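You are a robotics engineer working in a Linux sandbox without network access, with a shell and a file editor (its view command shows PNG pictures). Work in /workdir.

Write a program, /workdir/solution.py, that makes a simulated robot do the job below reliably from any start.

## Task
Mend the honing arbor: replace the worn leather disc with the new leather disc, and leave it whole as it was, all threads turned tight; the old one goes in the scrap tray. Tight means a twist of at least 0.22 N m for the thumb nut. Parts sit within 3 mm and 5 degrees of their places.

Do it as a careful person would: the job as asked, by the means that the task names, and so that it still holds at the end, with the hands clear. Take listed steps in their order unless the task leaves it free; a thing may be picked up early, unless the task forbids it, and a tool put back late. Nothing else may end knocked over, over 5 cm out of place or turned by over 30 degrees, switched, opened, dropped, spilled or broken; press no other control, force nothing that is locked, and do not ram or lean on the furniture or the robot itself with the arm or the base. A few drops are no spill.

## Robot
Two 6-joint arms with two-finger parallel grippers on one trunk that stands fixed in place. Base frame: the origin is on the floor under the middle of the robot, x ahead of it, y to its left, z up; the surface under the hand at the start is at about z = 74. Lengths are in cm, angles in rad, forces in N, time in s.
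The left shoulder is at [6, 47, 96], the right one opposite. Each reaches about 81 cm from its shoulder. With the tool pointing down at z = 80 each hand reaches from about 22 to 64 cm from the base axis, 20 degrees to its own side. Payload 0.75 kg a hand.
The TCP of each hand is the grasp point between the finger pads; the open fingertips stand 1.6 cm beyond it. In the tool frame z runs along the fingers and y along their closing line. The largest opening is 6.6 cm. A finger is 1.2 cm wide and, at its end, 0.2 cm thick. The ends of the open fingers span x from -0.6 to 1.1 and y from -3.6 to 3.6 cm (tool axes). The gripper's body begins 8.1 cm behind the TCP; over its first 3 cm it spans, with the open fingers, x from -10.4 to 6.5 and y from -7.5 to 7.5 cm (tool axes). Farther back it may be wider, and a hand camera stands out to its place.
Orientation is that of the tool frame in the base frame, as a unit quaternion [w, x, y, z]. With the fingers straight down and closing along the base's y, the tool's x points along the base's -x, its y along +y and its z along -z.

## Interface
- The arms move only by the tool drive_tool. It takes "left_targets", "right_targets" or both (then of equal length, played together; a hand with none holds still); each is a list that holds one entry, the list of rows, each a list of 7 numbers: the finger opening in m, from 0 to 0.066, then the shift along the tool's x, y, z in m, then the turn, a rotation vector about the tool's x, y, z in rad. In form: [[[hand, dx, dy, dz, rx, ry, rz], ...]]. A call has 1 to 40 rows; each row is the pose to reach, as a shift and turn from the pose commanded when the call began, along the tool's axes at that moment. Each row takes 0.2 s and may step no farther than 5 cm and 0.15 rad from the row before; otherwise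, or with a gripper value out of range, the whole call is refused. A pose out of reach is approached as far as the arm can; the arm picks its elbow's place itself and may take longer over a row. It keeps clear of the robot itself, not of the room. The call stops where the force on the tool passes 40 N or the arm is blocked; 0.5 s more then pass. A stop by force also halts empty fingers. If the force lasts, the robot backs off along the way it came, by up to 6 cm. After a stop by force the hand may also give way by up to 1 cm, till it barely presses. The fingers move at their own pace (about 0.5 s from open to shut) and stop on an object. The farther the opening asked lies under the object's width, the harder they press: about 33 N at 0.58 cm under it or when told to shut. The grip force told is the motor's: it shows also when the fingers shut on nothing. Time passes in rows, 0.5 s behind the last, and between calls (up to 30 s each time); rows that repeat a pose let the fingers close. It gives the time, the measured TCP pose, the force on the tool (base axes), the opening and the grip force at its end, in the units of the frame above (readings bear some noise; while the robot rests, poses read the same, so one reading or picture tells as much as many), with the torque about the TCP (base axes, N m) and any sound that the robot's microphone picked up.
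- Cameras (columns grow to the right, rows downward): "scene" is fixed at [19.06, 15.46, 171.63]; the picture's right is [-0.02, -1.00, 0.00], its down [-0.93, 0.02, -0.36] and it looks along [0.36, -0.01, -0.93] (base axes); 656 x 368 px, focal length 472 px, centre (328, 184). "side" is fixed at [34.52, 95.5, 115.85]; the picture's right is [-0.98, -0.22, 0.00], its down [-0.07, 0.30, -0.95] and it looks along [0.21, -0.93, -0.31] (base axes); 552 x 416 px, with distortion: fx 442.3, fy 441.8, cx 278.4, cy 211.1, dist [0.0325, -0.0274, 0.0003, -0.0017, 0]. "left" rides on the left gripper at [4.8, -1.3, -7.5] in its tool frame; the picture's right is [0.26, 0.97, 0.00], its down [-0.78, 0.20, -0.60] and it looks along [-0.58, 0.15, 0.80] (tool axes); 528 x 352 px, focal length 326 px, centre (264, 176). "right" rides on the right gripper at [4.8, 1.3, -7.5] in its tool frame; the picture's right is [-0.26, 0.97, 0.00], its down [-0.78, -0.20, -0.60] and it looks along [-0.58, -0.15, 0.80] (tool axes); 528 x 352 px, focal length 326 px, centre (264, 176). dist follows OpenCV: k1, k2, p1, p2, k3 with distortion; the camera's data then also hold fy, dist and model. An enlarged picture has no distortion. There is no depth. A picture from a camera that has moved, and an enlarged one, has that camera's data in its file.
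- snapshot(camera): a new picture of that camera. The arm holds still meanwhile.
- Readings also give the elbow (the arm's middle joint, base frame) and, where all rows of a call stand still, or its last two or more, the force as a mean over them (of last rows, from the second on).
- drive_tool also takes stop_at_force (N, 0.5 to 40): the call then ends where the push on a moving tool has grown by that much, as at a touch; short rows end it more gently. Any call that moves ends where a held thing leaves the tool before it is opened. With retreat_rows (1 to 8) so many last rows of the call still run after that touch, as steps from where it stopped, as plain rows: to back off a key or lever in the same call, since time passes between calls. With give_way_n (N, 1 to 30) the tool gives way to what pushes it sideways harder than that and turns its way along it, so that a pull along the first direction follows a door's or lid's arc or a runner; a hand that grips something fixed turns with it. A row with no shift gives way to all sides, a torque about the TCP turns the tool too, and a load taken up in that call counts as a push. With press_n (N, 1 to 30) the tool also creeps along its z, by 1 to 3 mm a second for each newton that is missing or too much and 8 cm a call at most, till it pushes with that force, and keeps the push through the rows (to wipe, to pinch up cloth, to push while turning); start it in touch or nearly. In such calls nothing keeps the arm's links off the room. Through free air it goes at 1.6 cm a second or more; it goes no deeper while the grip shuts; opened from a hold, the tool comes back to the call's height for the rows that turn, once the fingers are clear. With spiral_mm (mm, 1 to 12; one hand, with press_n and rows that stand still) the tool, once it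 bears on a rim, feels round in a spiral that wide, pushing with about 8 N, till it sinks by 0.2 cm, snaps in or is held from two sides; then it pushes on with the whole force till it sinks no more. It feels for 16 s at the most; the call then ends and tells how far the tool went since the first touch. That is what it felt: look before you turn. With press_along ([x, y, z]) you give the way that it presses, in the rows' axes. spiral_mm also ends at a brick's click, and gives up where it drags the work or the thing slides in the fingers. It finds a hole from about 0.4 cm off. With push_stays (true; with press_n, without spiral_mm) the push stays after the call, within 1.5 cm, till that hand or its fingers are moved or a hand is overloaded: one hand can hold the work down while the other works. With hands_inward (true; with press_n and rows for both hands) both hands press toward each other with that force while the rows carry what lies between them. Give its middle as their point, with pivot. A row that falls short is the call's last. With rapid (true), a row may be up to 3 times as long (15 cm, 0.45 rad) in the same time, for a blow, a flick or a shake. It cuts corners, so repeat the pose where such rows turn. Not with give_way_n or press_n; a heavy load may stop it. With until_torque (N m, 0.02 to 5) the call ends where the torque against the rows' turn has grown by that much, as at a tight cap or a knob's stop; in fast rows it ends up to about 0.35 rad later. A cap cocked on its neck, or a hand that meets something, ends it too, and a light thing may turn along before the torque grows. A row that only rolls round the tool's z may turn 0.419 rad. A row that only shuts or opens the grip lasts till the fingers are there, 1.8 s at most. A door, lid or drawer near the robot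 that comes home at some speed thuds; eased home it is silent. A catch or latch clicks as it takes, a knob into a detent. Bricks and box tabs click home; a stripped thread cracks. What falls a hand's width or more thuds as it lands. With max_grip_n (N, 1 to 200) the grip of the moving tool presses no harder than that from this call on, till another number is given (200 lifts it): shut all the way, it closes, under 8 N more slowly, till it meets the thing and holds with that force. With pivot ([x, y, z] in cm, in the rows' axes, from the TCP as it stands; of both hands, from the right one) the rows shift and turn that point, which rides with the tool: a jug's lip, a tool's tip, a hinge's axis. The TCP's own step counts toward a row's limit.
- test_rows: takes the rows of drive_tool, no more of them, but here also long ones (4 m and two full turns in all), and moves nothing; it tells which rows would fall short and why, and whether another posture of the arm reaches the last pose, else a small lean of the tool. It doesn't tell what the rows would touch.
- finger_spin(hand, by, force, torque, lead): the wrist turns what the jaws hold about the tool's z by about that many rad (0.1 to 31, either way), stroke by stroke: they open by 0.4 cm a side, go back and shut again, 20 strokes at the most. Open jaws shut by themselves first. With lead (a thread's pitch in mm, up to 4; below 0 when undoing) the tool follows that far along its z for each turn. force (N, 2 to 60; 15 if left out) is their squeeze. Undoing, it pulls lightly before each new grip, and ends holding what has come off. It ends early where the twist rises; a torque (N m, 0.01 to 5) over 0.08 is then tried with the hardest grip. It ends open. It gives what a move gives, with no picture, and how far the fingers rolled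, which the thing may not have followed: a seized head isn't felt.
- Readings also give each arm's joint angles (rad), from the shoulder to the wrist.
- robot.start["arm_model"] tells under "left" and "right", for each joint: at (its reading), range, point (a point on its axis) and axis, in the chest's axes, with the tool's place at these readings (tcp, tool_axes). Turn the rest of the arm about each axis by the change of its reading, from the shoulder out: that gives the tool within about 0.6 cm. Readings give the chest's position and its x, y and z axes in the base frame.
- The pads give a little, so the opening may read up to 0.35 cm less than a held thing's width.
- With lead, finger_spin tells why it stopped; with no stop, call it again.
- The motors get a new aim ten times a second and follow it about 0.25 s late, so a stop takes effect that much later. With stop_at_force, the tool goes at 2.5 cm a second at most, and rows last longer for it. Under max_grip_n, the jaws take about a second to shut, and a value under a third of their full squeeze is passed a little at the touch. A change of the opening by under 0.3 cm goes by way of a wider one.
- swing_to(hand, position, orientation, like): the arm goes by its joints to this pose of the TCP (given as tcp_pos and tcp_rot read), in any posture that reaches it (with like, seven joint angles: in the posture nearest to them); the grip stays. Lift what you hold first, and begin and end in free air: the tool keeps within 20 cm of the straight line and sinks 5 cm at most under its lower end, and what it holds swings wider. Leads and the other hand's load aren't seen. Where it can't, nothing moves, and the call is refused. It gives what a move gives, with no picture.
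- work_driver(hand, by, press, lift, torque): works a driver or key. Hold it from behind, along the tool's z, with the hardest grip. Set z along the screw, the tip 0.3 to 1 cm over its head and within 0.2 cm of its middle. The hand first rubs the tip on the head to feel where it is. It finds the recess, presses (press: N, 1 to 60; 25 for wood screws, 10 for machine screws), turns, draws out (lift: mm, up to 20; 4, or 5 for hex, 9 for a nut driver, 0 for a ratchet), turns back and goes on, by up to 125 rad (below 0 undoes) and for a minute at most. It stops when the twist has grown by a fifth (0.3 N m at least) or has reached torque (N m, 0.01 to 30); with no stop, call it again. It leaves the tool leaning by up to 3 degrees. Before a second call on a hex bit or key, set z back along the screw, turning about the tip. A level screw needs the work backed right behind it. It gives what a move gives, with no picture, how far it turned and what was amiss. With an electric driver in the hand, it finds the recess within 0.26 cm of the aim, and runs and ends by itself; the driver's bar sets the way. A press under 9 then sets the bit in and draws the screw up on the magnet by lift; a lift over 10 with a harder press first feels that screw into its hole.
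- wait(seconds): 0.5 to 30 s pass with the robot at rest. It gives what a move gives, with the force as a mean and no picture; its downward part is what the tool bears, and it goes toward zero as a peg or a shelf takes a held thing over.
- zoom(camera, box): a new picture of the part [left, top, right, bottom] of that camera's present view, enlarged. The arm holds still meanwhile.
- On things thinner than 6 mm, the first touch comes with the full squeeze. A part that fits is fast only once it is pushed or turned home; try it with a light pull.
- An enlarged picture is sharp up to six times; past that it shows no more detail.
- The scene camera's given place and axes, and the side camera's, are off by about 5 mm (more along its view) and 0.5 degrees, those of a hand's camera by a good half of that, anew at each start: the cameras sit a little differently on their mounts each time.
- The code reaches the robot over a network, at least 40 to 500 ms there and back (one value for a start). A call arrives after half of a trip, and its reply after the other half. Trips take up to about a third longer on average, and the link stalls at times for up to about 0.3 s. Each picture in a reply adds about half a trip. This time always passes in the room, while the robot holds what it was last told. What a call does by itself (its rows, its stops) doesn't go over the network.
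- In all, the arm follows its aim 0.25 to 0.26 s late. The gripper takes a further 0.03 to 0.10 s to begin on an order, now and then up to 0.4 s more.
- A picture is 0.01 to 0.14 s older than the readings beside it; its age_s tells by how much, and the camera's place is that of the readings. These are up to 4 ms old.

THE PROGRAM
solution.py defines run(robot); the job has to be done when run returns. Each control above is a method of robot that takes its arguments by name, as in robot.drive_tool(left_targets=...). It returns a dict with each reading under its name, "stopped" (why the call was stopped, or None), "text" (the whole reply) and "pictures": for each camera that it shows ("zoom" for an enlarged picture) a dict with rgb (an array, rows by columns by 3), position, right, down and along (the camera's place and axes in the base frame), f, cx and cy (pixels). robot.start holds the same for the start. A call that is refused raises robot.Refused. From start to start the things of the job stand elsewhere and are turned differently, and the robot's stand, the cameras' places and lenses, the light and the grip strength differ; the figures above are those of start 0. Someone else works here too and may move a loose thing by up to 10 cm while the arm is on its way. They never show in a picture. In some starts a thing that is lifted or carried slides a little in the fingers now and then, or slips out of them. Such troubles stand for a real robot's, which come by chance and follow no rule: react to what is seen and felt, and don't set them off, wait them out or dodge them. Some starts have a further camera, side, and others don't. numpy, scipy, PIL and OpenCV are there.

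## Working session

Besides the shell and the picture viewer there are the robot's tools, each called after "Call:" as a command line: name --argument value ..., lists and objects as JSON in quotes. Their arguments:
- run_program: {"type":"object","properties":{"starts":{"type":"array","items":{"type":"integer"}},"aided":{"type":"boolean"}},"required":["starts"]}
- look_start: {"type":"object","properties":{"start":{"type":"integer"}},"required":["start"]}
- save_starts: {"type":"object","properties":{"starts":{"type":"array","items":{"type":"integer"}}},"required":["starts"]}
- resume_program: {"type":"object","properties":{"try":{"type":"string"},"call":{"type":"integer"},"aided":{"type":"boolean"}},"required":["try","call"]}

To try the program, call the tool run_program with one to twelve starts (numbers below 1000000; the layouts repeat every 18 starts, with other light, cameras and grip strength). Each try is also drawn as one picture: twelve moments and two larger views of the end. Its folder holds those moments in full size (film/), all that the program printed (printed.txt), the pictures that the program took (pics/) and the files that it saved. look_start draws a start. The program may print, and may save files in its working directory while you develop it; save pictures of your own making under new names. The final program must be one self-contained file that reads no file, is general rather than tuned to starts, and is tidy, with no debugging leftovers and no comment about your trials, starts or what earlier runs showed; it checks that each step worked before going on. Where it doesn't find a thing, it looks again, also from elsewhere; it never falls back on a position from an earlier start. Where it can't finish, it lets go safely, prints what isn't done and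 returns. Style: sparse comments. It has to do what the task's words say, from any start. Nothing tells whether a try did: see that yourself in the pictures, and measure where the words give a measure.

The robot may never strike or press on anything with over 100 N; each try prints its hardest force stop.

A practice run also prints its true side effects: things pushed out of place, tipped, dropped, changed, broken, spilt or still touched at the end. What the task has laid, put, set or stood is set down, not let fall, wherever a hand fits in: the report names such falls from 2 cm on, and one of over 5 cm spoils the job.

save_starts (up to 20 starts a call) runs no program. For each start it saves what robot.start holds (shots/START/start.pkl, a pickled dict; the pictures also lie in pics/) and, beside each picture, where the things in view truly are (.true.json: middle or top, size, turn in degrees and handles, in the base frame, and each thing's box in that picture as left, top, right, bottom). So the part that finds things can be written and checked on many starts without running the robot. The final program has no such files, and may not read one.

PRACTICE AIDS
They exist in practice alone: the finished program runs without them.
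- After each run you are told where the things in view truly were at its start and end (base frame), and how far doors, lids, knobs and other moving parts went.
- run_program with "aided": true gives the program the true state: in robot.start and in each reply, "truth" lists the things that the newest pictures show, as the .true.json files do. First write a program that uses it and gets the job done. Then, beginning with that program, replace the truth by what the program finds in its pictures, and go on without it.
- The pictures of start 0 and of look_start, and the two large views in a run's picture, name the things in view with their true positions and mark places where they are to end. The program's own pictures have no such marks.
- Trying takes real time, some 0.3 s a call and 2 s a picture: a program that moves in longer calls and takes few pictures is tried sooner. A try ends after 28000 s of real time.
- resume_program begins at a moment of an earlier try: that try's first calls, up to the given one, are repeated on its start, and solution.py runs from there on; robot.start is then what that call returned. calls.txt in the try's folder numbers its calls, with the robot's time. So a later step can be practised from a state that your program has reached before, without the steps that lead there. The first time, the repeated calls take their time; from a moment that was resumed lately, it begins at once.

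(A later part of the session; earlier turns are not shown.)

Call:
run_program --starts '[1017,335,357,323,333,353,371,351]' --aided true

```text
start 1017: the program ran to its end; ended at 643 s after 348 calls; force stops 0; side effects: none; picture: runs/034_start1017/film.png
truly, at the start (base frame, cm): arbor foot middle [47.4, 4.5, 81.5], turned -60.0 degrees; reeded disc middle [47.4, 4.5, 80.1], turned -60.0 degrees; brass spacer middle [47.4, 4.5, 81.8], turned -60.0 degrees; leather disc middle [47.5, 35.6, 75.9], turned 117.0 degrees; felt disc middle [47.4, 4.5, 85.5], turned -60.0 degrees; flange middle [47.4, 4.5, 86.9], turned -60.0 degrees; thumb nut middle [47.4, 4.5, 88.4], turned -60.0 degrees; worn leather disc middle [47.4, 4.5, 83.6], turned -60.0 degrees; scrap tray top [54.4, -18.7, 74.4], turned -83.0 degrees; scrap tray middle [54.4, -18.7, 75.7], turned -83.0 degrees
truly, at the end (base frame, cm): arbor foot middle [47.4, 4.9, 81.5], turned -58.0 degrees; reeded disc middle [47.4, 4.9, 80.1], turned -58.0 degrees; brass spacer middle [47.4, 4.9, 81.8], turned -58.0 degrees; leather disc middle [47.4, 4.9, 83.6], turned 59.0 degrees; felt disc middle [47.4, 4.9, 85.5], turned -119.0 degrees; flange middle [47.4, 4.9, 86.9], turned 115.0 degrees; thumb nut middle [47.4, 4.9, 88.4], turned -79.0 degrees; worn leather disc middle [54.4, -18.6, 75.4], turned -168.0 degrees; scrap tray top [54.4, -18.7, 74.4], turned -83.0 degrees; orange t-shirt middle [54.1, 57.7, 78.3], its own corners (two of the hem, then the upper outer ends) [[55.0, 48.3, 74.4], [52.4, 58.7, 74.2], [66.9, 49.7, 75.1], [47.5, 51.2, 74.1]], the middle of its top edge [57.4, 68.7, 74.4], 12% lying open; disc board middle [56.5, 31.0, 74.4], turned -90.0 degrees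; scrap tray middle [54.4, -18.7, 75.7], turned -83.0 degrees
real 1026 cpu 21 sim 642.9

start 335: the program ran to its end; ended at 600 s after 329 calls; force stops 0; side effects: none; picture: runs/034_start335/film.png
truly, at the start (base frame, cm): arbor foot middle [57.1, 18.8, 81.5], turned -53.0 degrees; reeded disc middle [57.1, 18.8, 80.1], turned -53.0 degrees; brass spacer middle [57.1, 18.8, 81.8], turned -53.0 degrees; leather disc middle [42.2, 48.6, 75.9], turned 64.0 degrees; felt disc middle [57.1, 18.8, 85.5], turned -53.0 degrees; flange middle [57.1, 18.8, 86.9], turned -53.0 degrees; thumb nut middle [57.1, 18.8, 88.4], turned -53.0 degrees; worn leather disc middle [57.1, 18.8, 83.6], turned -53.0 degrees; scrap tray top [49.2, -2.5, 74.4], turned -92.0 degrees; scrap tray middle [49.2, -2.5, 75.7], turned -92.0 degrees; disc board middle [51.4, 46.6, 74.4], turned -90.0 degrees
truly, at the end (base frame, cm): arbor foot middle [57.1, 18.9, 81.5], turned -52.0 degrees; reeded disc middle [57.1, 18.9, 80.1], turned -52.0 degrees; brass spacer middle [57.1, 18.9, 81.8], turned -52.0 degrees; leather disc middle [57.1, 18.9, 83.6], turned 63.0 degrees; felt disc middle [57.1, 18.9, 85.5], turned -49.0 degrees; flange middle [57.1, 18.9, 86.9], turned -49.0 degrees; thumb nut middle [57.1, 18.9, 88.4], turned -108.0 degrees; worn leather disc middle [49.3, -2.3, 75.4], turned -43.0 degrees; disc board middle [51.4, 46.6, 74.4], turned -90.0 degrees
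real 977 cpu 20 sim 599.8

start 357: the program ran to its end; ended at 751 s after 376 calls; force stops 0; side effects: none; picture: runs/034_start357/film.png
truly, at the start (base frame, cm): arbor foot middle [49.7, 11.8, 81.5], turned -79.0 degrees; reeded disc middle [49.7, 11.8, 80.1], turned -79.0 degrees; brass spacer middle [49.7, 11.8, 81.8], turned -79.0 degrees; leather disc middle [48.2, 32.1, 75.7], turned -101.0 degrees; felt disc middle [49.7, 11.8, 85.5], turned -79.0 degrees; flange middle [49.7, 11.8, 86.9], turned -79.0 degrees; thumb nut middle [49.7, 11.8, 88.4], turned -79.0 degrees; worn leather disc middle [49.7, 11.8, 83.6], turned -79.0 degrees; scrap tray top [54.6, -8.2, 74.4], turned -96.0 degrees; scrap tray middle [54.6, -8.2, 75.7], turned -96.0 degrees
truly, at the end (base frame, cm): arbor foot middle [49.7, 11.8, 81.5], turned -79.0 degrees; reeded disc middle [49.7, 11.8, 80.1], turned -79.0 degrees; brass spacer middle [49.7, 11.8, 81.8], turned -79.0 degrees; leather disc middle [49.7, 11.9, 83.6], turned -121.0 degrees; felt disc middle [49.7, 11.8, 85.5], turned -81.0 degrees; flange middle [49.7, 11.8, 86.9], turned -81.0 degrees; thumb nut middle [49.7, 11.8, 88.4], turned 50.0 degrees; worn leather disc middle [54.5, -8.2, 75.4], turned -150.0 degrees; scrap tray top [54.6, -8.2, 74.4], turned -96.0 degrees; disc board middle [58.6, 43.4, 74.4], turned -86.0 degrees; orange t-shirt middle [54.1, 67.7, 78.3], its own corners (two of the hem, then the upper outer ends) [[55.0, 58.3, 74.4], [52.4, 68.7, 74.2], [66.9, 59.7, 75.1], [47.5, 61.2, 74.1]], the middle of its top edge [57.4, 78.7, 74.4], 12% lying open
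real 1180 cpu 25 sim 750.4

start 323: the program ran to its end; ended at 546 s after 270 calls; force stops 0; side effects: none; picture: runs/034_start323/film.png
truly, at the start (base frame, cm): arbor foot middle [48.2, 9.1, 81.5], turned -120.0 degrees; reeded disc middle [48.2, 9.1, 80.1], turned -120.0 degrees; brass spacer middle [48.2, 9.1, 81.8], turned -120.0 degrees; leather disc middle [60.5, 28.5, 75.9], turned 77.0 degrees; felt disc middle [48.2, 9.1, 85.5], turned -120.0 degrees; flange middle [48.2, 9.1, 86.9], turned -120.0 degrees; thumb nut middle [48.2, 9.1, 88.4], turned -120.0 degrees; worn leather disc middle [48.2, 9.1, 83.6], turned -120.0 degrees; scrap tray top [55.5, -13.9, 74.4], turned -80.0 degrees; scrap tray middle [55.5, -13.9, 75.7], turned -80.0 degrees; disc board middle [56.5, 37.9, 74.4], turned -90.0 degrees
truly, at the end (base frame, cm): arbor foot middle [48.2, 9.1, 81.5], turned -120.0 degrees; reeded disc middle [48.2, 9.1, 80.1], turned -120.0 degrees; brass spacer middle [48.2, 9.1, 81.8], turned -120.0 degrees; leather disc middle [48.2, 9.1, 83.6], turned -31.0 degrees; felt disc middle [48.2, 9.1, 85.5], turned -120.0 degrees; flange middle [48.2, 9.1, 86.9], turned -120.0 degrees; thumb nut middle [48.2, 9.1, 88.4], turned 28.0 degrees; worn leather disc middle [55.8, -13.7, 75.4], turned 167.0 degrees; scrap tray top [55.5, -13.9, 74.4], turned -80.0 degrees; disc board middle [56.5, 37.9, 74.4], turned -90.0 degrees; orange t-shirt middle [54.1, 62.7, 78.3], its own corners (two of the hem, then the upper outer ends) [[55.0, 53.3, 74.4], [52.4, 63.7, 74.2], [66.9, 54.7, 75.1], [47.5, 56.2, 74.1]], the middle of its top edge [57.4, 73.7, 74.4], 12% lying open
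real 879 cpu 18 sim 546.0

start 333: the program ran to its end; ended at 697 s after 326 calls; force stops 0; side effects: none; picture: runs/034_start333/film.png
truly, at the start (base frame, cm): arbor foot middle [47.4, 4.5, 81.5], turned -60.0 degrees; reeded disc middle [47.4, 4.5, 80.1], turned -60.0 degrees; brass spacer middle [47.4, 4.5, 81.8], turned -60.0 degrees; leather disc middle [47.5, 35.6, 75.9], turned 117.0 degrees; felt disc middle [47.4, 4.5, 85.5], turned -60.0 degrees; flange middle [47.4, 4.5, 86.9], turned -60.0 degrees; thumb nut middle [47.4, 4.5, 88.4], turned -60.0 degrees; worn leather disc middle [47.4, 4.5, 83.6], turned -60.0 degrees; scrap tray top [54.4, -18.7, 74.4], turned -83.0 degrees; scrap tray middle [54.4, -18.7, 75.7], turned -83.0 degrees
truly, at the end (base frame, cm): arbor foot middle [47.5, 5.0, 81.5], turned -57.0 degrees; reeded disc middle [47.5, 5.0, 80.1], turned -57.0 degrees; brass spacer middle [47.5, 5.0, 81.8], turned -58.0 degrees; leather disc middle [47.5, 5.0, 83.6], turned 90.0 degrees; felt disc middle [47.4, 5.0, 85.5], turned -123.0 degrees; flange middle [47.4, 5.0, 86.9], turned -131.0 degrees; thumb nut middle [47.5, 5.0, 88.4], turned 69.0 degrees; worn leather disc middle [54.6, -18.6, 75.4], turned -164.0 degrees; scrap tray top [54.4, -18.7, 74.4], turned -83.0 degrees; orange t-shirt middle [54.1, 57.7, 78.3], its own corners (two of the hem, then the upper outer ends) [[55.0, 48.3, 74.4], [52.4, 58.7, 74.2], [66.9, 49.7, 75.1], [47.5, 51.2, 74.1]], the middle of its top edge [57.4, 68.7, 74.4], 12% lying open; disc board middle [56.5, 31.0, 74.4], turned -90.0 degrees; scrap tray middle [54.4, -18.7, 75.7], turned -83.0 degrees
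real 1026 cpu 23 sim 696.5

start 353: the program ran to its end; ended at 588 s after 326 calls; force stops 0; side effects: none; picture: runs/034_start353/film.png
truly, at the start (base frame, cm): arbor foot middle [57.1, 18.8, 81.5], turned -53.0 degrees; reeded disc middle [57.1, 18.8, 80.1], turned -53.0 degrees; brass spacer middle [57.1, 18.8, 81.8], turned -53.0 degrees; leather disc middle [42.2, 48.6, 75.9], turned 64.0 degrees; felt disc middle [57.1, 18.8, 85.5], turned -53.0 degrees; flange middle [57.1, 18.8, 86.9], turned -53.0 degrees; thumb nut middle [57.1, 18.8, 88.4], turned -53.0 degrees; worn leather disc middle [57.1, 18.8, 83.6], turned -53.0 degrees; scrap tray top [49.2, -2.5, 74.4], turned -92.0 degrees; scrap tray middle [49.2, -2.5, 75.7], turned -92.0 degrees
truly, at the end (base frame, cm): arbor foot middle [57.1, 19.0, 81.5], turned -51.0 degrees; reeded disc middle [57.1, 19.0, 80.1], turned -51.0 degrees; brass spacer middle [57.1, 19.0, 81.8], turned -51.0 degrees; leather disc middle [57.0, 19.1, 83.6], turned 36.0 degrees; felt disc middle [57.1, 19.0, 85.5], turned -45.0 degrees; flange middle [57.1, 19.0, 86.9], turned -48.0 degrees; thumb nut middle [57.1, 19.0, 88.4], turned 24.0 degrees; worn leather disc middle [49.1, -2.4, 75.4], turned -99.0 degrees; scrap tray top [49.2, -2.5, 74.4], turned -92.0 degrees; disc board middle [51.4, 46.6, 74.4], turned -90.0 degrees
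real 963 cpu 23 sim 588.5

start 371: the program ran to its end; ended at 533 s after 291 calls; force stops 0; side effects: none; picture: runs/034_start371/film.png
truly, at the start (base frame, cm): arbor foot middle [57.1, 18.8, 81.5], turned -53.0 degrees; reeded disc middle [57.1, 18.8, 80.1], turned -53.0 degrees; brass spacer middle [57.1, 18.8, 81.8], turned -53.0 degrees; leather disc middle [42.2, 48.6, 75.9], turned 64.0 degrees; felt disc middle [57.1, 18.8, 85.5], turned -53.0 degrees; flange middle [57.1, 18.8, 86.9], turned -53.0 degrees; thumb nut middle [57.1, 18.8, 88.4], turned -53.0 degrees; worn leather disc middle [57.1, 18.8, 83.6], turned -53.0 degrees; scrap tray top [49.2, -2.5, 74.4], turned -92.0 degrees; scrap tray middle [49.2, -2.5, 75.7], turned -92.0 degrees
truly, at the end (base frame, cm): arbor foot middle [57.0, 19.0, 81.5], turned -52.0 degrees; reeded disc middle [57.0, 19.0, 80.1], turned -52.0 degrees; brass spacer middle [57.0, 19.0, 81.8], turned -52.0 degrees; leather disc middle [57.0, 19.0, 83.6], turned 34.0 degrees; felt disc middle [57.0, 19.0, 85.5], turned -52.0 degrees; flange middle [57.0, 19.0, 86.9], turned -48.0 degrees; thumb nut middle [57.0, 19.0, 88.4], turned 26.0 degrees; worn leather disc middle [49.1, -2.5, 75.4], turned -95.0 degrees; scrap tray top [49.2, -2.5, 74.4], turned -92.0 degrees; disc board middle [51.4, 46.6, 74.4], turned -90.0 degrees
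real 869 cpu 18 sim 533.2

start 351: the program ran to its end; ended at 680 s after 348 calls; force stops 0; side effects: none; picture: runs/034_start351/film.png
truly, at the start (base frame, cm): arbor foot middle [47.4, 4.5, 81.5], turned -60.0 degrees; reeded disc middle [47.4, 4.5, 80.1], turned -60.0 degrees; brass spacer middle [47.4, 4.5, 81.8], turned -60.0 degrees; leather disc middle [47.5, 35.6, 75.9], turned 117.0 degrees; felt disc middle [47.4, 4.5, 85.5], turned -60.0 degrees; flange middle [47.4, 4.5, 86.9], turned -60.0 degrees; thumb nut middle [47.4, 4.5, 88.4], turned -60.0 degrees; worn leather disc middle [47.4, 4.5, 83.6], turned -60.0 degrees; scrap tray top [54.4, -18.7, 74.4], turned -83.0 degrees; scrap tray middle [54.4, -18.7, 75.7], turned -83.0 degrees; disc board middle [56.5, 31.0, 74.4], turned -90.0 degrees
truly, at the end (base frame, cm): arbor foot middle [47.4, 4.7, 81.5], turned -59.0 degrees; reeded disc middle [47.3, 4.7, 80.1], turned -59.0 degrees; brass spacer middle [47.3, 4.7, 81.8], turned -59.0 degrees; leather disc middle [47.4, 4.7, 83.6], turned 87.0 degrees; felt disc middle [47.4, 4.7, 85.5], turned -63.0 degrees; flange middle [47.4, 4.7, 86.9], turned -64.0 degrees; thumb nut middle [47.4, 4.7, 88.4], turned 67.0 degrees; worn leather disc middle [54.5, -18.7, 75.4], turned -107.0 degrees; scrap tray top [54.4, -18.7, 74.4], turned -83.0 degrees; orange t-shirt middle [54.1, 57.7, 78.3], its own corners (two of the hem, then the upper outer ends) [[55.0, 48.3, 74.4], [52.4, 58.7, 74.2], [66.9, 49.7, 75.1], [47.5, 51.2, 74.1]], the middle of its top edge [57.4, 68.7, 74.4], 12% lying open; disc board middle [56.5, 31.0, 74.4], turned -90.0 degrees; scrap tray middle [54.4, -18.7, 75.7], turned -83.0 degrees
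real 1057 cpu 21 sim 680.0
```

```bash
cd /workdir && cp -r src dev/src_034 ; ./build.sh ; python3 dev/lint.py ; wc solution.py ; cat build.sh; ls
```

```text
unused run 1471
unused __matmul__ 90
 1472  8018 67220 solution.py
#!/bin/bash
cd /workdir; cat src/*.py $@ > solution.py; python3 -c "import ast;ast.parse(open('solution.py').read())"; python3 -m pyflakes solution.py 2>/dev/null
build.sh
dev
nt
pics
runs
shots
solution.py
src
start0
```

```bash
cd /workdir && sed -n 1,520p solution.py
```

```text
"""Replace the worn leather disc of the honing arbor. Lengths are in cm, angles in rad."""
from collections import namedtuple
from contextlib import suppress
from copy import copy
from dataclasses import dataclass
from functools import cached_property, partial
from itertools import product

import cv2
import numpy as np
from scipy.spatial.transform import Rotation

UP = np.array([0.0, 0.0, 1.0])
DOWN = np.diag([-1.0, 1.0, -1.0])
TABLE = 74.0
TRUNK = 16.0
TABLE_TONE = np.float32([-0.7, -0.21, -0.09])
BOARD_TONE = (-0.6, 0.25), (0.03, 0.25), (0.14, 0.35)
BRASS_TONE = (-2.5, 0.8), (0.05, 1.0), (-3.0, -0.1)
UNEVEN_LIGHT = np.array([0.7, 0.06, 0.08])
OPEN = 6.6
TIP = np.array([0.25, 0.0, 1.71])
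# Corners of the hand in its own frame: fingers, rail, camera, the block behind, wrist and, last, the pads.
HAND = np.array([[x, side * y, z] for side in np.linspace(-1, 1, 5) for x, y, z in (
    (2.5, 5, -5), (-2.5, 5, -5), (3, 7.5, -7), (-3, 7.5, -7), (7, 2, -6.5), (-7, 4.5, -10), (-11, 4.5, -9),
    (-12.5, 4.5, -12), (3, 4, -14), (4, 4, -20), (-4, 4, -20))] + [[0.25, 3.6, 0], [0.25, -3.6, 0]])
SPINDLE_TOP = 14.9
SPINDLE_STEP = 13.3
BORE = 0.52
HUB = 0.6
LOBE = np.pi / 3
THREAD = 0.9
LEAD = 0.15 / (2 * np.pi)
TIGHT = 0.22


@dataclass(frozen=True)
class Thing:
    """tone bounds its brightness, redness and blueness, as logarithms relative to the table's."""
    name: str
    radius: float
    height: float
    tone: tuple = ()
    seat: float = 0.0
    chamfer: float = 0.12
    core: float = 0.0
    grip: float = 2.3

    @property
    def middle(self):
        return (self.height + HUB * (self is NUT)) / 2

    def spot(self, pose):
        return flat(pose.apply(UP * self.middle)) + UP * TABLE

    def flipped(self, pose):
        return Pose(pose.apply(UP * self.height), pose.R @ DOWN, pose.score)

    def facing(self, pose, way):
        """All parts but the nut have like faces; this takes the one toward that way as the top."""
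        return pose if self is NUT or pose.axis @ way > 0 else self.flipped(pose)

    def resting(self, p, R):
        """Its pose with these axes on a level surface, its middle over the point p of that."""
        tilt = angle(R[:, 2], UP)
        ends = np.array([self.middle, self.middle - self.height])
        return Pose(p + UP * (max(ends * np.cos(tilt)) + self.radius * np.sin(tilt)) - R[:, 2] * self.middle, R)


ARBOR = Thing("arbor", 7.5, 15.3, ((-1.5, 0.4), (0.4, 1.5), (-0.1, 0.4)))
TRAY = Thing("scrap tray", 10.3, 3.5, ((-1.2, 0.5), (0.03, 0.35), (0.04, 0.4)))
REEDED = Thing("reeded disc", 2.9, 1.8, seat=5.2, chamfer=0.3)
WORN = Thing("worn leather disc", 2.8, 2.0, ((-2.0, -0.15), (-0.3, 0.25), (-0.3, 0.2)), 8.6, core=1.58)
NEW = Thing("new leather disc", 2.8, 2.0, ((-0.9, 0.7), (0.33, 1.0), (-0.8, -0.1)), 8.6, core=1.58)
FELT = Thing("felt disc", 2.4, 1.8, ((-0.35, 1.2), (0.08, 0.4), (-0.1, 0.2)), 10.6, 0.25, grip=2.25)
FLANGE = Thing("flange", 1.9, 1.1, ((-2.0, 1.0), (0.03, 0.4), (0.0, 0.4)), 12.4, 0.08, grip=2.0)
NUT = Thing("thumb nut", 1.7, 1.8, ((-2.5, -0.3), (0.03, 0.4), (0.0, 0.4)), 13.5, 0.05, core=1.0)


class Trouble(Exception):
    """A step did not work."""


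@dataclass
class Pose:
    p: np.ndarray
    R: np.ndarray
    score: float = 0.0

    def __matmul__(self, other):
        return Pose(self.p + self.R @ other.p, self.R @ other.R)

    def inverse(self):
        return Pose(-self.R.T @ self.p, self.R.T)

    def apply(self, points):
        return points @ self.R.T + self.p

    def shifted(self, by):
        return Pose(self.p + by, self.R)

    @property
    def axis(self):
        return self.R[:, 2]


def upright(p, yaw=0.0):
    return Pose(np.array(p, float), rotation(UP * yaw))


def righted(pose, height=SPINDLE_TOP):
    """The pose set upright about the point at that height on its axis."""
    return Pose(pose.apply(UP * height) - UP * height, rotation(UP * heading(pose.R[:, 0])), pose.score)


def is_tipped(pose):
    return pose.axis[2] < 0.6


def norm(v):
    return np.linalg.norm(v, axis=-1)


def unit(v):
    return v / np.maximum(norm(v), 1e-9)[..., None]


def rotation(vector):
    return cv2.Rodrigues(np.array(vector, float))[0]


def rotation_vector(R):
    w = np.array([R[2, 1] - R[1, 2], R[0, 2] - R[2, 0], R[1, 0] - R[0, 1]]) / 2
    return unit(w) * np.arctan2(norm(w), (np.trace(R) - 1) / 2)


def angle(a, b):
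    return np.arctan2(norm(np.cross(a, b)), a @ b)


def aligning(a, b, most=np.pi):
    """The least rotation that takes direction a toward direction b."""
    return rotation(unit(np.cross(a, b)) * min(angle(a, b), most))


def flat(v):
    return v * np.array([1.0, 1.0, 0.0])


def heading(v):
    return np.arctan2(v[1], v[0])


def wrap(a, period=2 * np.pi):
    return (a + period / 2) % period - period / 2


def circle(n):
    a = np.linspace(0, 2 * np.pi, n, endpoint=False)
    return np.c_[np.cos(a), np.sin(a), np.zeros(n)]


def cylinder(radius, low, high):
    return np.vstack([circle(24) * radius + UP * z for z in (low, high)])


# ---- Outlines. A model maps the eye's place to the visible edge points and their tangents.

def ring(radius, z, n, eye=None, side=0):
    out = circle(n)
    if side:
        out = out[side * (out @ eye - radius) > 0]
    return out * radius + UP * z, np.cross(UP, out)


def lobes(z, eye, side, span):
    a = (np.arange(6)[:, None] * LOBE + np.linspace(-span, span, 11) * LOBE).ravel()

    def at(a):
        r = 1.455 + 0.31 * np.abs(np.cos(3 * a))
        return np.c_[r * np.cos(a), r * np.sin(a), np.full(len(a), z)]

    points, tangents = at(a), unit(at(a + 1e-3) - at(a))
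    facing = side * np.sum((eye - points) * np.cross(tangents, UP), axis=1) > 0
    facing &= side * (unit(points * [1, 1, 0]) @ unit(eye * [1, 1, 0])) > -0.1
    return points[facing], tangents[facing]


def unhidden(edges, eye, cylinders):
    points, tangents = (np.concatenate(a) for a in zip(*edges))
    rays, seen = eye - points, np.ones(len(points), bool)
    nearest = -np.sum(points[:, :2] * rays[:, :2], axis=1) / np.sum(rays[:, :2] ** 2, axis=1)
    for radius, low, high in cylinders:
        enter = np.maximum((low - points[:, 2]) / rays[:, 2], 0)
        leave = (high - points[:, 2]) / rays[:, 2]
        closest = points + np.clip(nearest, enter, leave)[:, None] * rays
        seen &= (leave <= enter) | (norm(closest[:, :2]) > radius - 0.02)
    return points[seen], tangents[seen]


def flanks(radius, low, high, eye):
    turn = np.arccos(radius / norm(flat(eye)))
    points = [rotation(UP * side * turn) @ unit(flat(eye)) * radius + UP * z
              for side in (-1, 1) for z in np.linspace(low, high, 8)[1:-1]]
    return np.array(points), np.tile(UP, (len(points), 1))


def part_edges(part, eye, z=0.0):
    radius, top = part.radius - 0.025, z + part.height
    low, high = z + (HUB if part is NUT else part.chamfer), top - part.chamfer
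    slope = (eye[2] - np.clip(eye[2], low, high)) / max(norm(flat(eye)) - radius, 0.1)
    edge_on = abs(slope) < 0.7
    edges = [flanks(radius, low, high, eye)] if edge_on else []
    for end, rim, facing in ((top, high, slope), (z, low, -slope)):
        if facing > 0.2:
            edges.append(ring(BORE, end, 24))
        if part is NUT:
            edges.append(lobes(rim, eye, -1, 0.42) if facing > 0 else lobes(rim, eye, 1, 0.3))
            if end == z and facing > -0.4:
                edges.append(ring(part.core, end, 40, eye, int(facing <= 0.2)))
        elif part is FLANGE:
            if facing > 0 or edge_on:
                edges.append(ring(radius, rim, 80, eye, int(facing <= 0)))
        else:
            edges.append(ring(radius, rim, 80, eye, -1 if facing > 0 else 1))
            if part.core and facing > 0.2:
                edges.append(ring(part.core, end, 40))
    return edges


def part_model(part):
    return lambda eye: unhidden(part_edges(part, eye), eye, [])


def arbor_model(stack, rise):
    """rise: how far the top part stands above its seat."""
    def model(eye):
        edges = [ring(ARBOR.radius - 0.05, 1.4, 140, eye, -1), ring(ARBOR.radius, 0.15, 140, eye, 1)]
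        solids = [(REEDED.radius, REEDED.seat, REEDED.seat + REEDED.height), (0.5, 0, SPINDLE_TOP)]
        for part in stack:
            z = part.seat + rise * (part is stack[-1])
            edges += part_edges(part, eye, z)
            solids.append((part.radius, z, z + part.height - part.chamfer))
        if not stack:
            edges += part_edges(REEDED, eye, REEDED.seat)[1:] + [ring(1.2, WORN.seat - 0.05, 40, eye, -1)]
        if solids[-1][2] <= SPINDLE_TOP:
            edges.append(ring(0.39, SPINDLE_TOP, 24))
        return unhidden(edges, eye, solids)
    return model


def finger_lines(width, side):
    """Start, direction and length of the three edges that outline a fingertip."""
    flip, y = np.array([1, side, 1]), width / 2 + 0.02
    return [(flip * [-0.267, y, TIP[2]], flip * [-0.245, 0.05, -1], 2.3),
            (flip * [-0.267, y, TIP[2]], flip * [1.0, 0, 0], 1.04),
            (flip * [0.77, y + 0.08, TIP[2]], flip * [0.245, 0.32, -1], 2.0)]


def finger_model(width):
    edges = [(start + np.linspace(0.15, length - 0.15, 12)[:, None] * way, np.tile(way, (12, 1)))
             for side in (-1, 1) for start, way, length in finger_lines(width, side)]
    return lambda eye: unhidden(edges, eye, [])


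def tray_model(eye):
    """The rim, and the foot of the far walls."""
    edges = []
    for out, half, length in zip(circle(4), (8.0, 6.5) * 2, (5.0, 6.5) * 2):
        along = np.cross(UP, out)
        for inset, z, n in [(0.1, TRAY.height, 20)] + [(0.5, 0.6, 10)] * int(eye @ out < 0):
            middle = out * (half - inset) + UP * z
            edges.append((middle + np.linspace(-length, length, n)[:, None] * along, np.tile(along, (n, 1))))
    return unhidden(edges, eye, [])


def colours(thing, pose, eye):
    """Points that show a thing's colours, each set with the bounds of its tone."""
    if thing is TRAY:
        return [(np.array(list(product(np.linspace(-6.5, 6.5, 9), np.linspace(-5, 5, 7), [3.0]))), thing.tone)]
    if not is_tipped(pose):
        radius, z = (6.0, 1.8) if thing is ARBOR else (0.8 if thing is NUT else 0.8 * thing.radius, thing.height)
        return [(circle(32) * radius + UP * z, thing.tone)]
    tinged_by_table = np.array(thing.tone) - [[0.3, 0], [0.12, 0], [0.05, 0]]
    patches = [(ring(0.85 * thing.radius, thing.middle, 32, eye, 1)[0], tinged_by_table)]
    if thing is NUT and eye[2] < 0.2 * norm(eye):
        patches.append((ring(0.8, 0.15, 24, eye, 1)[0], BRASS_TONE))
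    return patches


def turned(thing, pose):
    """The pose at as many turns as it takes to match the nut's lobes."""
    return [pose @ upright([0, 0, 0], i * LOBE / 3) for i in range(3 if thing in (NUT, ARBOR) else 1)]


def attitudes(thing, fallen):
    """The ways in which a thing may lie: as it is set down, or else after a fall."""
    if not fallen:
        return [rotation(UP * yaw) for yaw in (np.arange(0, np.pi, 0.13) if thing is TRAY else [0])]
    if thing in (ARBOR, TRAY):
        return []
    leaning, on_edge = [rotation(way * 0.5) for way in circle(8)], [rotation(way * np.pi / 2) for way in circle(20)]
    return leaning + (on_edge + [DOWN] if thing is NUT else on_edge[:10])


# ---- Pictures

class View:
    MARGIN = 70

    def __init__(self, picture):
        u, _, v = np.linalg.svd(np.column_stack([picture[k] for k in ("right", "down", "along")]))
        self.camera = Pose(np.array(picture["position"], float), u @ v)
        self.tool = None
        self.f, self.centre = picture["f"], np.array([picture["cx"], picture["cy"]]) - 0.5
        self.rgb = np.asarray(picture["rgb"], np.float32) / 255
        lab = cv2.cvtColor(self.rgb, cv2.COLOR_RGB2Lab) * np.float32([1, 1.5, 1.5])
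        self.lab = cv2.GaussianBlur(lab, (0, 0), 0.8)
        self.size = np.array(lab.shape[1::-1])
        self.clear = np.zeros(lab.shape[:2], np.uint8)
        self.clear[3:-3, 3:-3] = 1

    def pixels(self, points):
        local = (points - self.camera.p) @ self.camera.R
        return local[..., :2] / np.maximum(local[..., 2:], 0.1) * self.f + self.centre

    def cells(self, uv):
        uv = np.clip(np.round(uv), 0, self.size - 1).astype(int)
        return uv[..., 1], uv[..., 0]

    def shows(self, uv):
        return self.clear[self.cells(uv)] > 0

    def cover(self, points):
        """Leave out the part of the picture behind the hull of these points."""
        hull = cv2.convexHull(np.round(self.pixels(points)).astype(np.int32))
        cv2.fillConvexPoly(self.clear, hull, 0)
        cv2.polylines(self.clear, [hull], True, 0, 7)

    @cached_property
    def tones(self):
        red, green, blue = np.log(cv2.GaussianBlur(self.rgb, (0, 0), 1.2) + 0.02).transpose(2, 0, 1)
        tones = np.dstack([green, red - green, blue - green]) - TABLE_TONE
        for _ in range(4):
            sample = tones[::4, ::4][is_table(tones[::4, ::4], 0.5)]
            tones -= np.median(sample, axis=0) if len(sample) > 50 else 0
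        return tones

    def bare(self, points):
        """Whether the empty table is seen at or behind these points."""
        uv = self.pixels(points)
        return self.shows(uv) & is_table(self.tones[self.cells(uv)])

    def looks_flat(self, points):
        """Whether the table or a blue-grey board is seen behind these points, so that nothing stands there."""
        uv = self.pixels(points)
        return self.bare(points) | self.shows(uv) & within(self.tones[self.cells(uv)], BOARD_TONE)

    def tones_at(self, points):
        uv = self.pixels(points)
        return self.tones[self.cells(uv[self.shows(uv)])]

    def sees_face(self, pose):
        return abs(pose.axis @ unit(self.camera.p - pose.p)) > 0.3

    def tone_fits(self, thing, pose, slack=0):
        patches = colours(thing, pose, pose.inverse().apply(self.camera.p))
        samples = [within(self.tones_at(pose.apply(points)), tone, slack) for points, tone in patches]
        return all(len(sample) >= 4 and sample.mean() >= 0.5 for sample in samples)

    def lies_free(self, thing, pose):
        """Tells a thing from a drawing or a larger patch of its colour, by what is round it."""
        axes = self.camera.R if is_tipped(pose) else np.eye(3)
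        middle = pose.apply(UP * thing.middle * is_tipped(pose))
        tones = self.tones_at(middle + circle(24) @ axes.T * (thing.radius + 1.5))
        if len(tones) < 8:
            return False
        if thing is TRAY:
            return is_table(tones).mean() > 0.6
        ground = is_table(tones) | within(tones, BOARD_TONE) | within(tones, ARBOR.tone)
        if thing in (ARBOR, NEW) and not is_tipped(pose):
            ground |= tones[:, 1] < 0.34
        return ground.mean() > 0.52

    @cached_property
    def edges(self):
        """Edge strength from 0 to 1, for eight directions of the edge's normal."""
        gx, gy = (cv2.Sobel(self.lab, cv2.CV_32F, i, 1 - i, scale=1 / 8) for i in (1, 0))
        xx, xy, yy = (np.einsum("ijk,ijk->ij", a, b) for a, b in ((gx, gx), (gx, gy), (gy, gy)))
        maps = []
        for c, s, _ in circle(16)[:8].tolist():
            across = np.abs(c * c * xx + 2 * c * s * xy + s * s * yy)
            strength = np.clip((np.sqrt(across) - 1.5 * np.sqrt(np.abs(xx + yy - across))) / 3, 0, 1)
            strength = cv2.GaussianBlur(cv2.dilate(strength, np.ones((3, 3))), (0, 0), 1.5)
            maps.append(np.pad(np.where(self.clear, strength, np.float32(0.2)), self.MARGIN, constant_values=0.2))
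        return maps

    def outline(self, model, pose):
        points, tangents = model(pose.inverse().apply(self.camera.p))
        uv = self.pixels(pose.apply(points))
        along = unit(self.pixels(pose.apply(points + 0.01 * tangents)) - uv)
        return points, uv, along[:, ::-1] * [1, -1]

    def slide(self, model, pose, reach):
        """Shift the pose at its height, by up to about reach, to where its outline fits best."""
        points, uv, normals = self.outline(model, pose)
        sight = pose.apply(points).mean(axis=0) - self.camera.p
        depth = sight @ self.camera.axis
        r = int(np.clip(reach * self.f / max(depth, 1), 2, self.MARGIN))
        total = np.zeros((2 * r + 1, 2 * r + 1), np.float32)
        inside = np.all((uv >= 0) & (uv < self.size), axis=1)
        bins = np.round(np.arctan2(normals[inside, 1], normals[inside, 0]) * 8 / np.pi).astype(int) % 8
        for k, row, col in zip(bins, *np.add(self.cells(uv[inside]), self.MARGIN)):
            total += self.edges[k][row - r:row + r + 1, col - r:col + r + 1]
        shift = np.array(np.unravel_index(total.argmax(), total.shape))[::-1] - r
        ray = sight + self.camera.R[:, :2] @ shift * depth / self.f
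        return Pose(pose.p + ray * sight[2] / ray[2] - sight, pose.R, total.max() / len(uv))

    def nearest_edges(self, uv, normals, reach):
        steps = np.arange(-reach - 1, reach + 1.1, 0.5)
        at = (uv[:, None] + steps[:, None] * normals[:, None]).astype(np.float32)
        profile = cv2.remap(self.lab, at[..., 0], at[..., 1], cv2.INTER_CUBIC, borderMode=cv2.BORDER_REPLICATE)
        slope = norm(profile[:, 2:] - profile[:, :-2])
        a, b, c, steps = slope[:, :-2], slope[:, 1:-1], slope[:, 2:], steps[2:-2]
        merit = np.where((b >= a) & (b > c), np.sqrt(b) * np.exp(-(steps / reach) ** 2), 0)
        peak = np.arange(len(uv)), merit.argmax(axis=1)
        a, b, c, found = a[peak], b[peak], c[peak], merit[peak] > 0
        offset = np.where(found, steps[peak[1]] + 0.25 * (a - c) / np.minimum(a - 2 * b + c, -1e-6), 0)
        return uv + offset[:, None] * normals, found * np.clip((b - 0.7) / 2, 0, 1)

    def fit(self, model, guess, spread, reaches=(14, 10, 6, 4, 3, 2), in_sight=0.5):
        """Pull the outline onto the picture's edges. spread: how far the guess may be off, in shift and turn."""
        spread, x = np.array(spread, float), np.zeros(6)

        def posed(x):
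            return Pose(guess.p + x[:3], rotation(x[3:]) @ guess.R)

        def misfit(x):
            return np.sum((self.pixels(posed(x).apply(points)) - goals) * normals, axis=1)

        for reach in reaches:
            outline = self.outline(model, posed(x))
            points, uv, normals = (a[self.shows(outline[1])] for a in outline)
            if len(points) < 0.3 * len(outline[0]):
                return Pose(guess.p, guess.R)
            goals, contrast = self.nearest_edges(uv, normals, reach)
            for _ in range(3):
                error = misfit(x)
                jacobian = np.column_stack([(misfit(x + 1e-4 * e) - error) / 1e-4 for e in np.eye(6)])
                weighted = jacobian.T * contrast / (1 + (error / (0.3 * reach)) ** 2) ** 2 / (0.5 * reach) ** 2
                x -= np.linalg.solve(weighted @ jacobian + np.diag(spread ** -2), weighted @ error + x / spread ** 2)
        result = posed(x)
        matched = np.sum(np.minimum(3 * contrast, 1) * (np.abs(misfit(x)) < 1.2))
        result.score = matched / max(len(points), in_sight * len(outline[0]))
        return result

    def evidence(self, model, fit):
        """Compares the fits of different models: the more of an outline is found, the more it counts."""
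        return (fit.score - 0.6) * self.shows(self.outline(model, fit)[1]).sum() if fit else -np.inf

    def locate(self, thing, model, guess, shift, tilt):
        """The thing's pose near a guess, or None."""
        starts = turned(thing, guess)
        if tilt > 0.2:
            starts += [Pose(start.p, rotation(way * tilt) @ start.R) for start in starts for way in circle(4)]
        spread = [*np.ones(3) * shift, tilt, tilt, 0.2]
        fits = [self.fit(model, self.slide(model, start, 1.5 * spread[0]), spread) for start in starts]
        known = thing is ARBOR or 0.1 < spread[0] < 1
        for fit in ranked(fits):
            distinct = fit.score > 0.8 and self.sees_face(fit)
            if fit.score > 0.5 and (known or self.tone_fits(thing, fit, UNEVEN_LIGHT * distinct)):
                return fit

    def recognise(self, part, guess, plausible):
        """A loose part's pose near a guess, whichever way it lies, or None."""
        model = part_model(part)
        seen = self.locate(part, model, guess, 2, 0.25)
        if not seen or seen.score < 0.88:
            guesses = [part.resting(part.spot(guess), R) for fallen in (False, True) for R in attitudes(part, fallen)]
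            fits = [self.locate(part, model, guess, [2, 2, 0.5], 0.2) for guess in guesses]
            seen = best([seen] + [fit for fit in fits if fit and self.lies_free(part, fit) and plausible(fit)])
        if seen and seen.score > (0.62 if self.sees_face(seen) else 0.75):
            return part.facing(seen, UP)

    def search(self, thing, model, plausible, fallen=False):
        """The thing's pose anywhere on the table, or None."""
        def likely(pose):
            return (self.sees_face(pose) and self.tone_fits(thing, pose) and self.lies_free(thing, pose)
                    and plausible(pose))

        spots, around = table_grid(5.0), np.vstack([circle(16) * r for r in (1, 2.2, 3.5, thing.radius)]) + UP * 1.5
        tilt, enough = (0.06, 0.72) if thing in (ARBOR, TRAY) else (0.2, 0.76 + 0.02 * fallen)
        guesses, fits = [], []
        for spot in spots[self.shows(self.pixels(spots))]:
            if within(self.tones_at(spot + around), thing.tone).sum() > 1:
                slid = (self.slide(model, thing.resting(spot, R), 3.5) for R in attitudes(thing, fallen))
                guesses += ranked(filter(likely, slid))[:2]
        for guess in ranked(guesses)[:12]:
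            fits += [self.fit(model, self.slide(model, start, 1), [2, 2, 1, tilt, tilt, 0.2], (8, 6, 4, 3, 2), 1)
                     for start in turned(thing, guess)]
        seen = best(fit for fit in fits if fit.score > enough and likely(fit)
                    and abs(fit.p[2] - thing.resting(UP * TABLE, fit.R).p[2]) < 3.5)
        if fallen:
            return seen
        if not seen or seen.score < 0.9:
            seen = best([seen, self.search(thing, model, plausible, True)])
        return righted(seen, thing.height) if seen and seen.axis[2] > 0.93 else seen


def within(tones, bounds, slack=0):
    low, high = np.array(bounds).T
    return np.all((tones > low - slack) & (tones < high + slack), axis=-1)


def is_table(tones, brightest=0.9):
    return (tones[..., 0] > -0.7) & (tones[..., 0] < brightest) & (norm(tones[..., 1:]) < 0.14)


def table_grid(step):
    return np.array([[x, y, TABLE] for x in np.arange(20, 80, step) for y in np.arange(-70, 70, step)])
```

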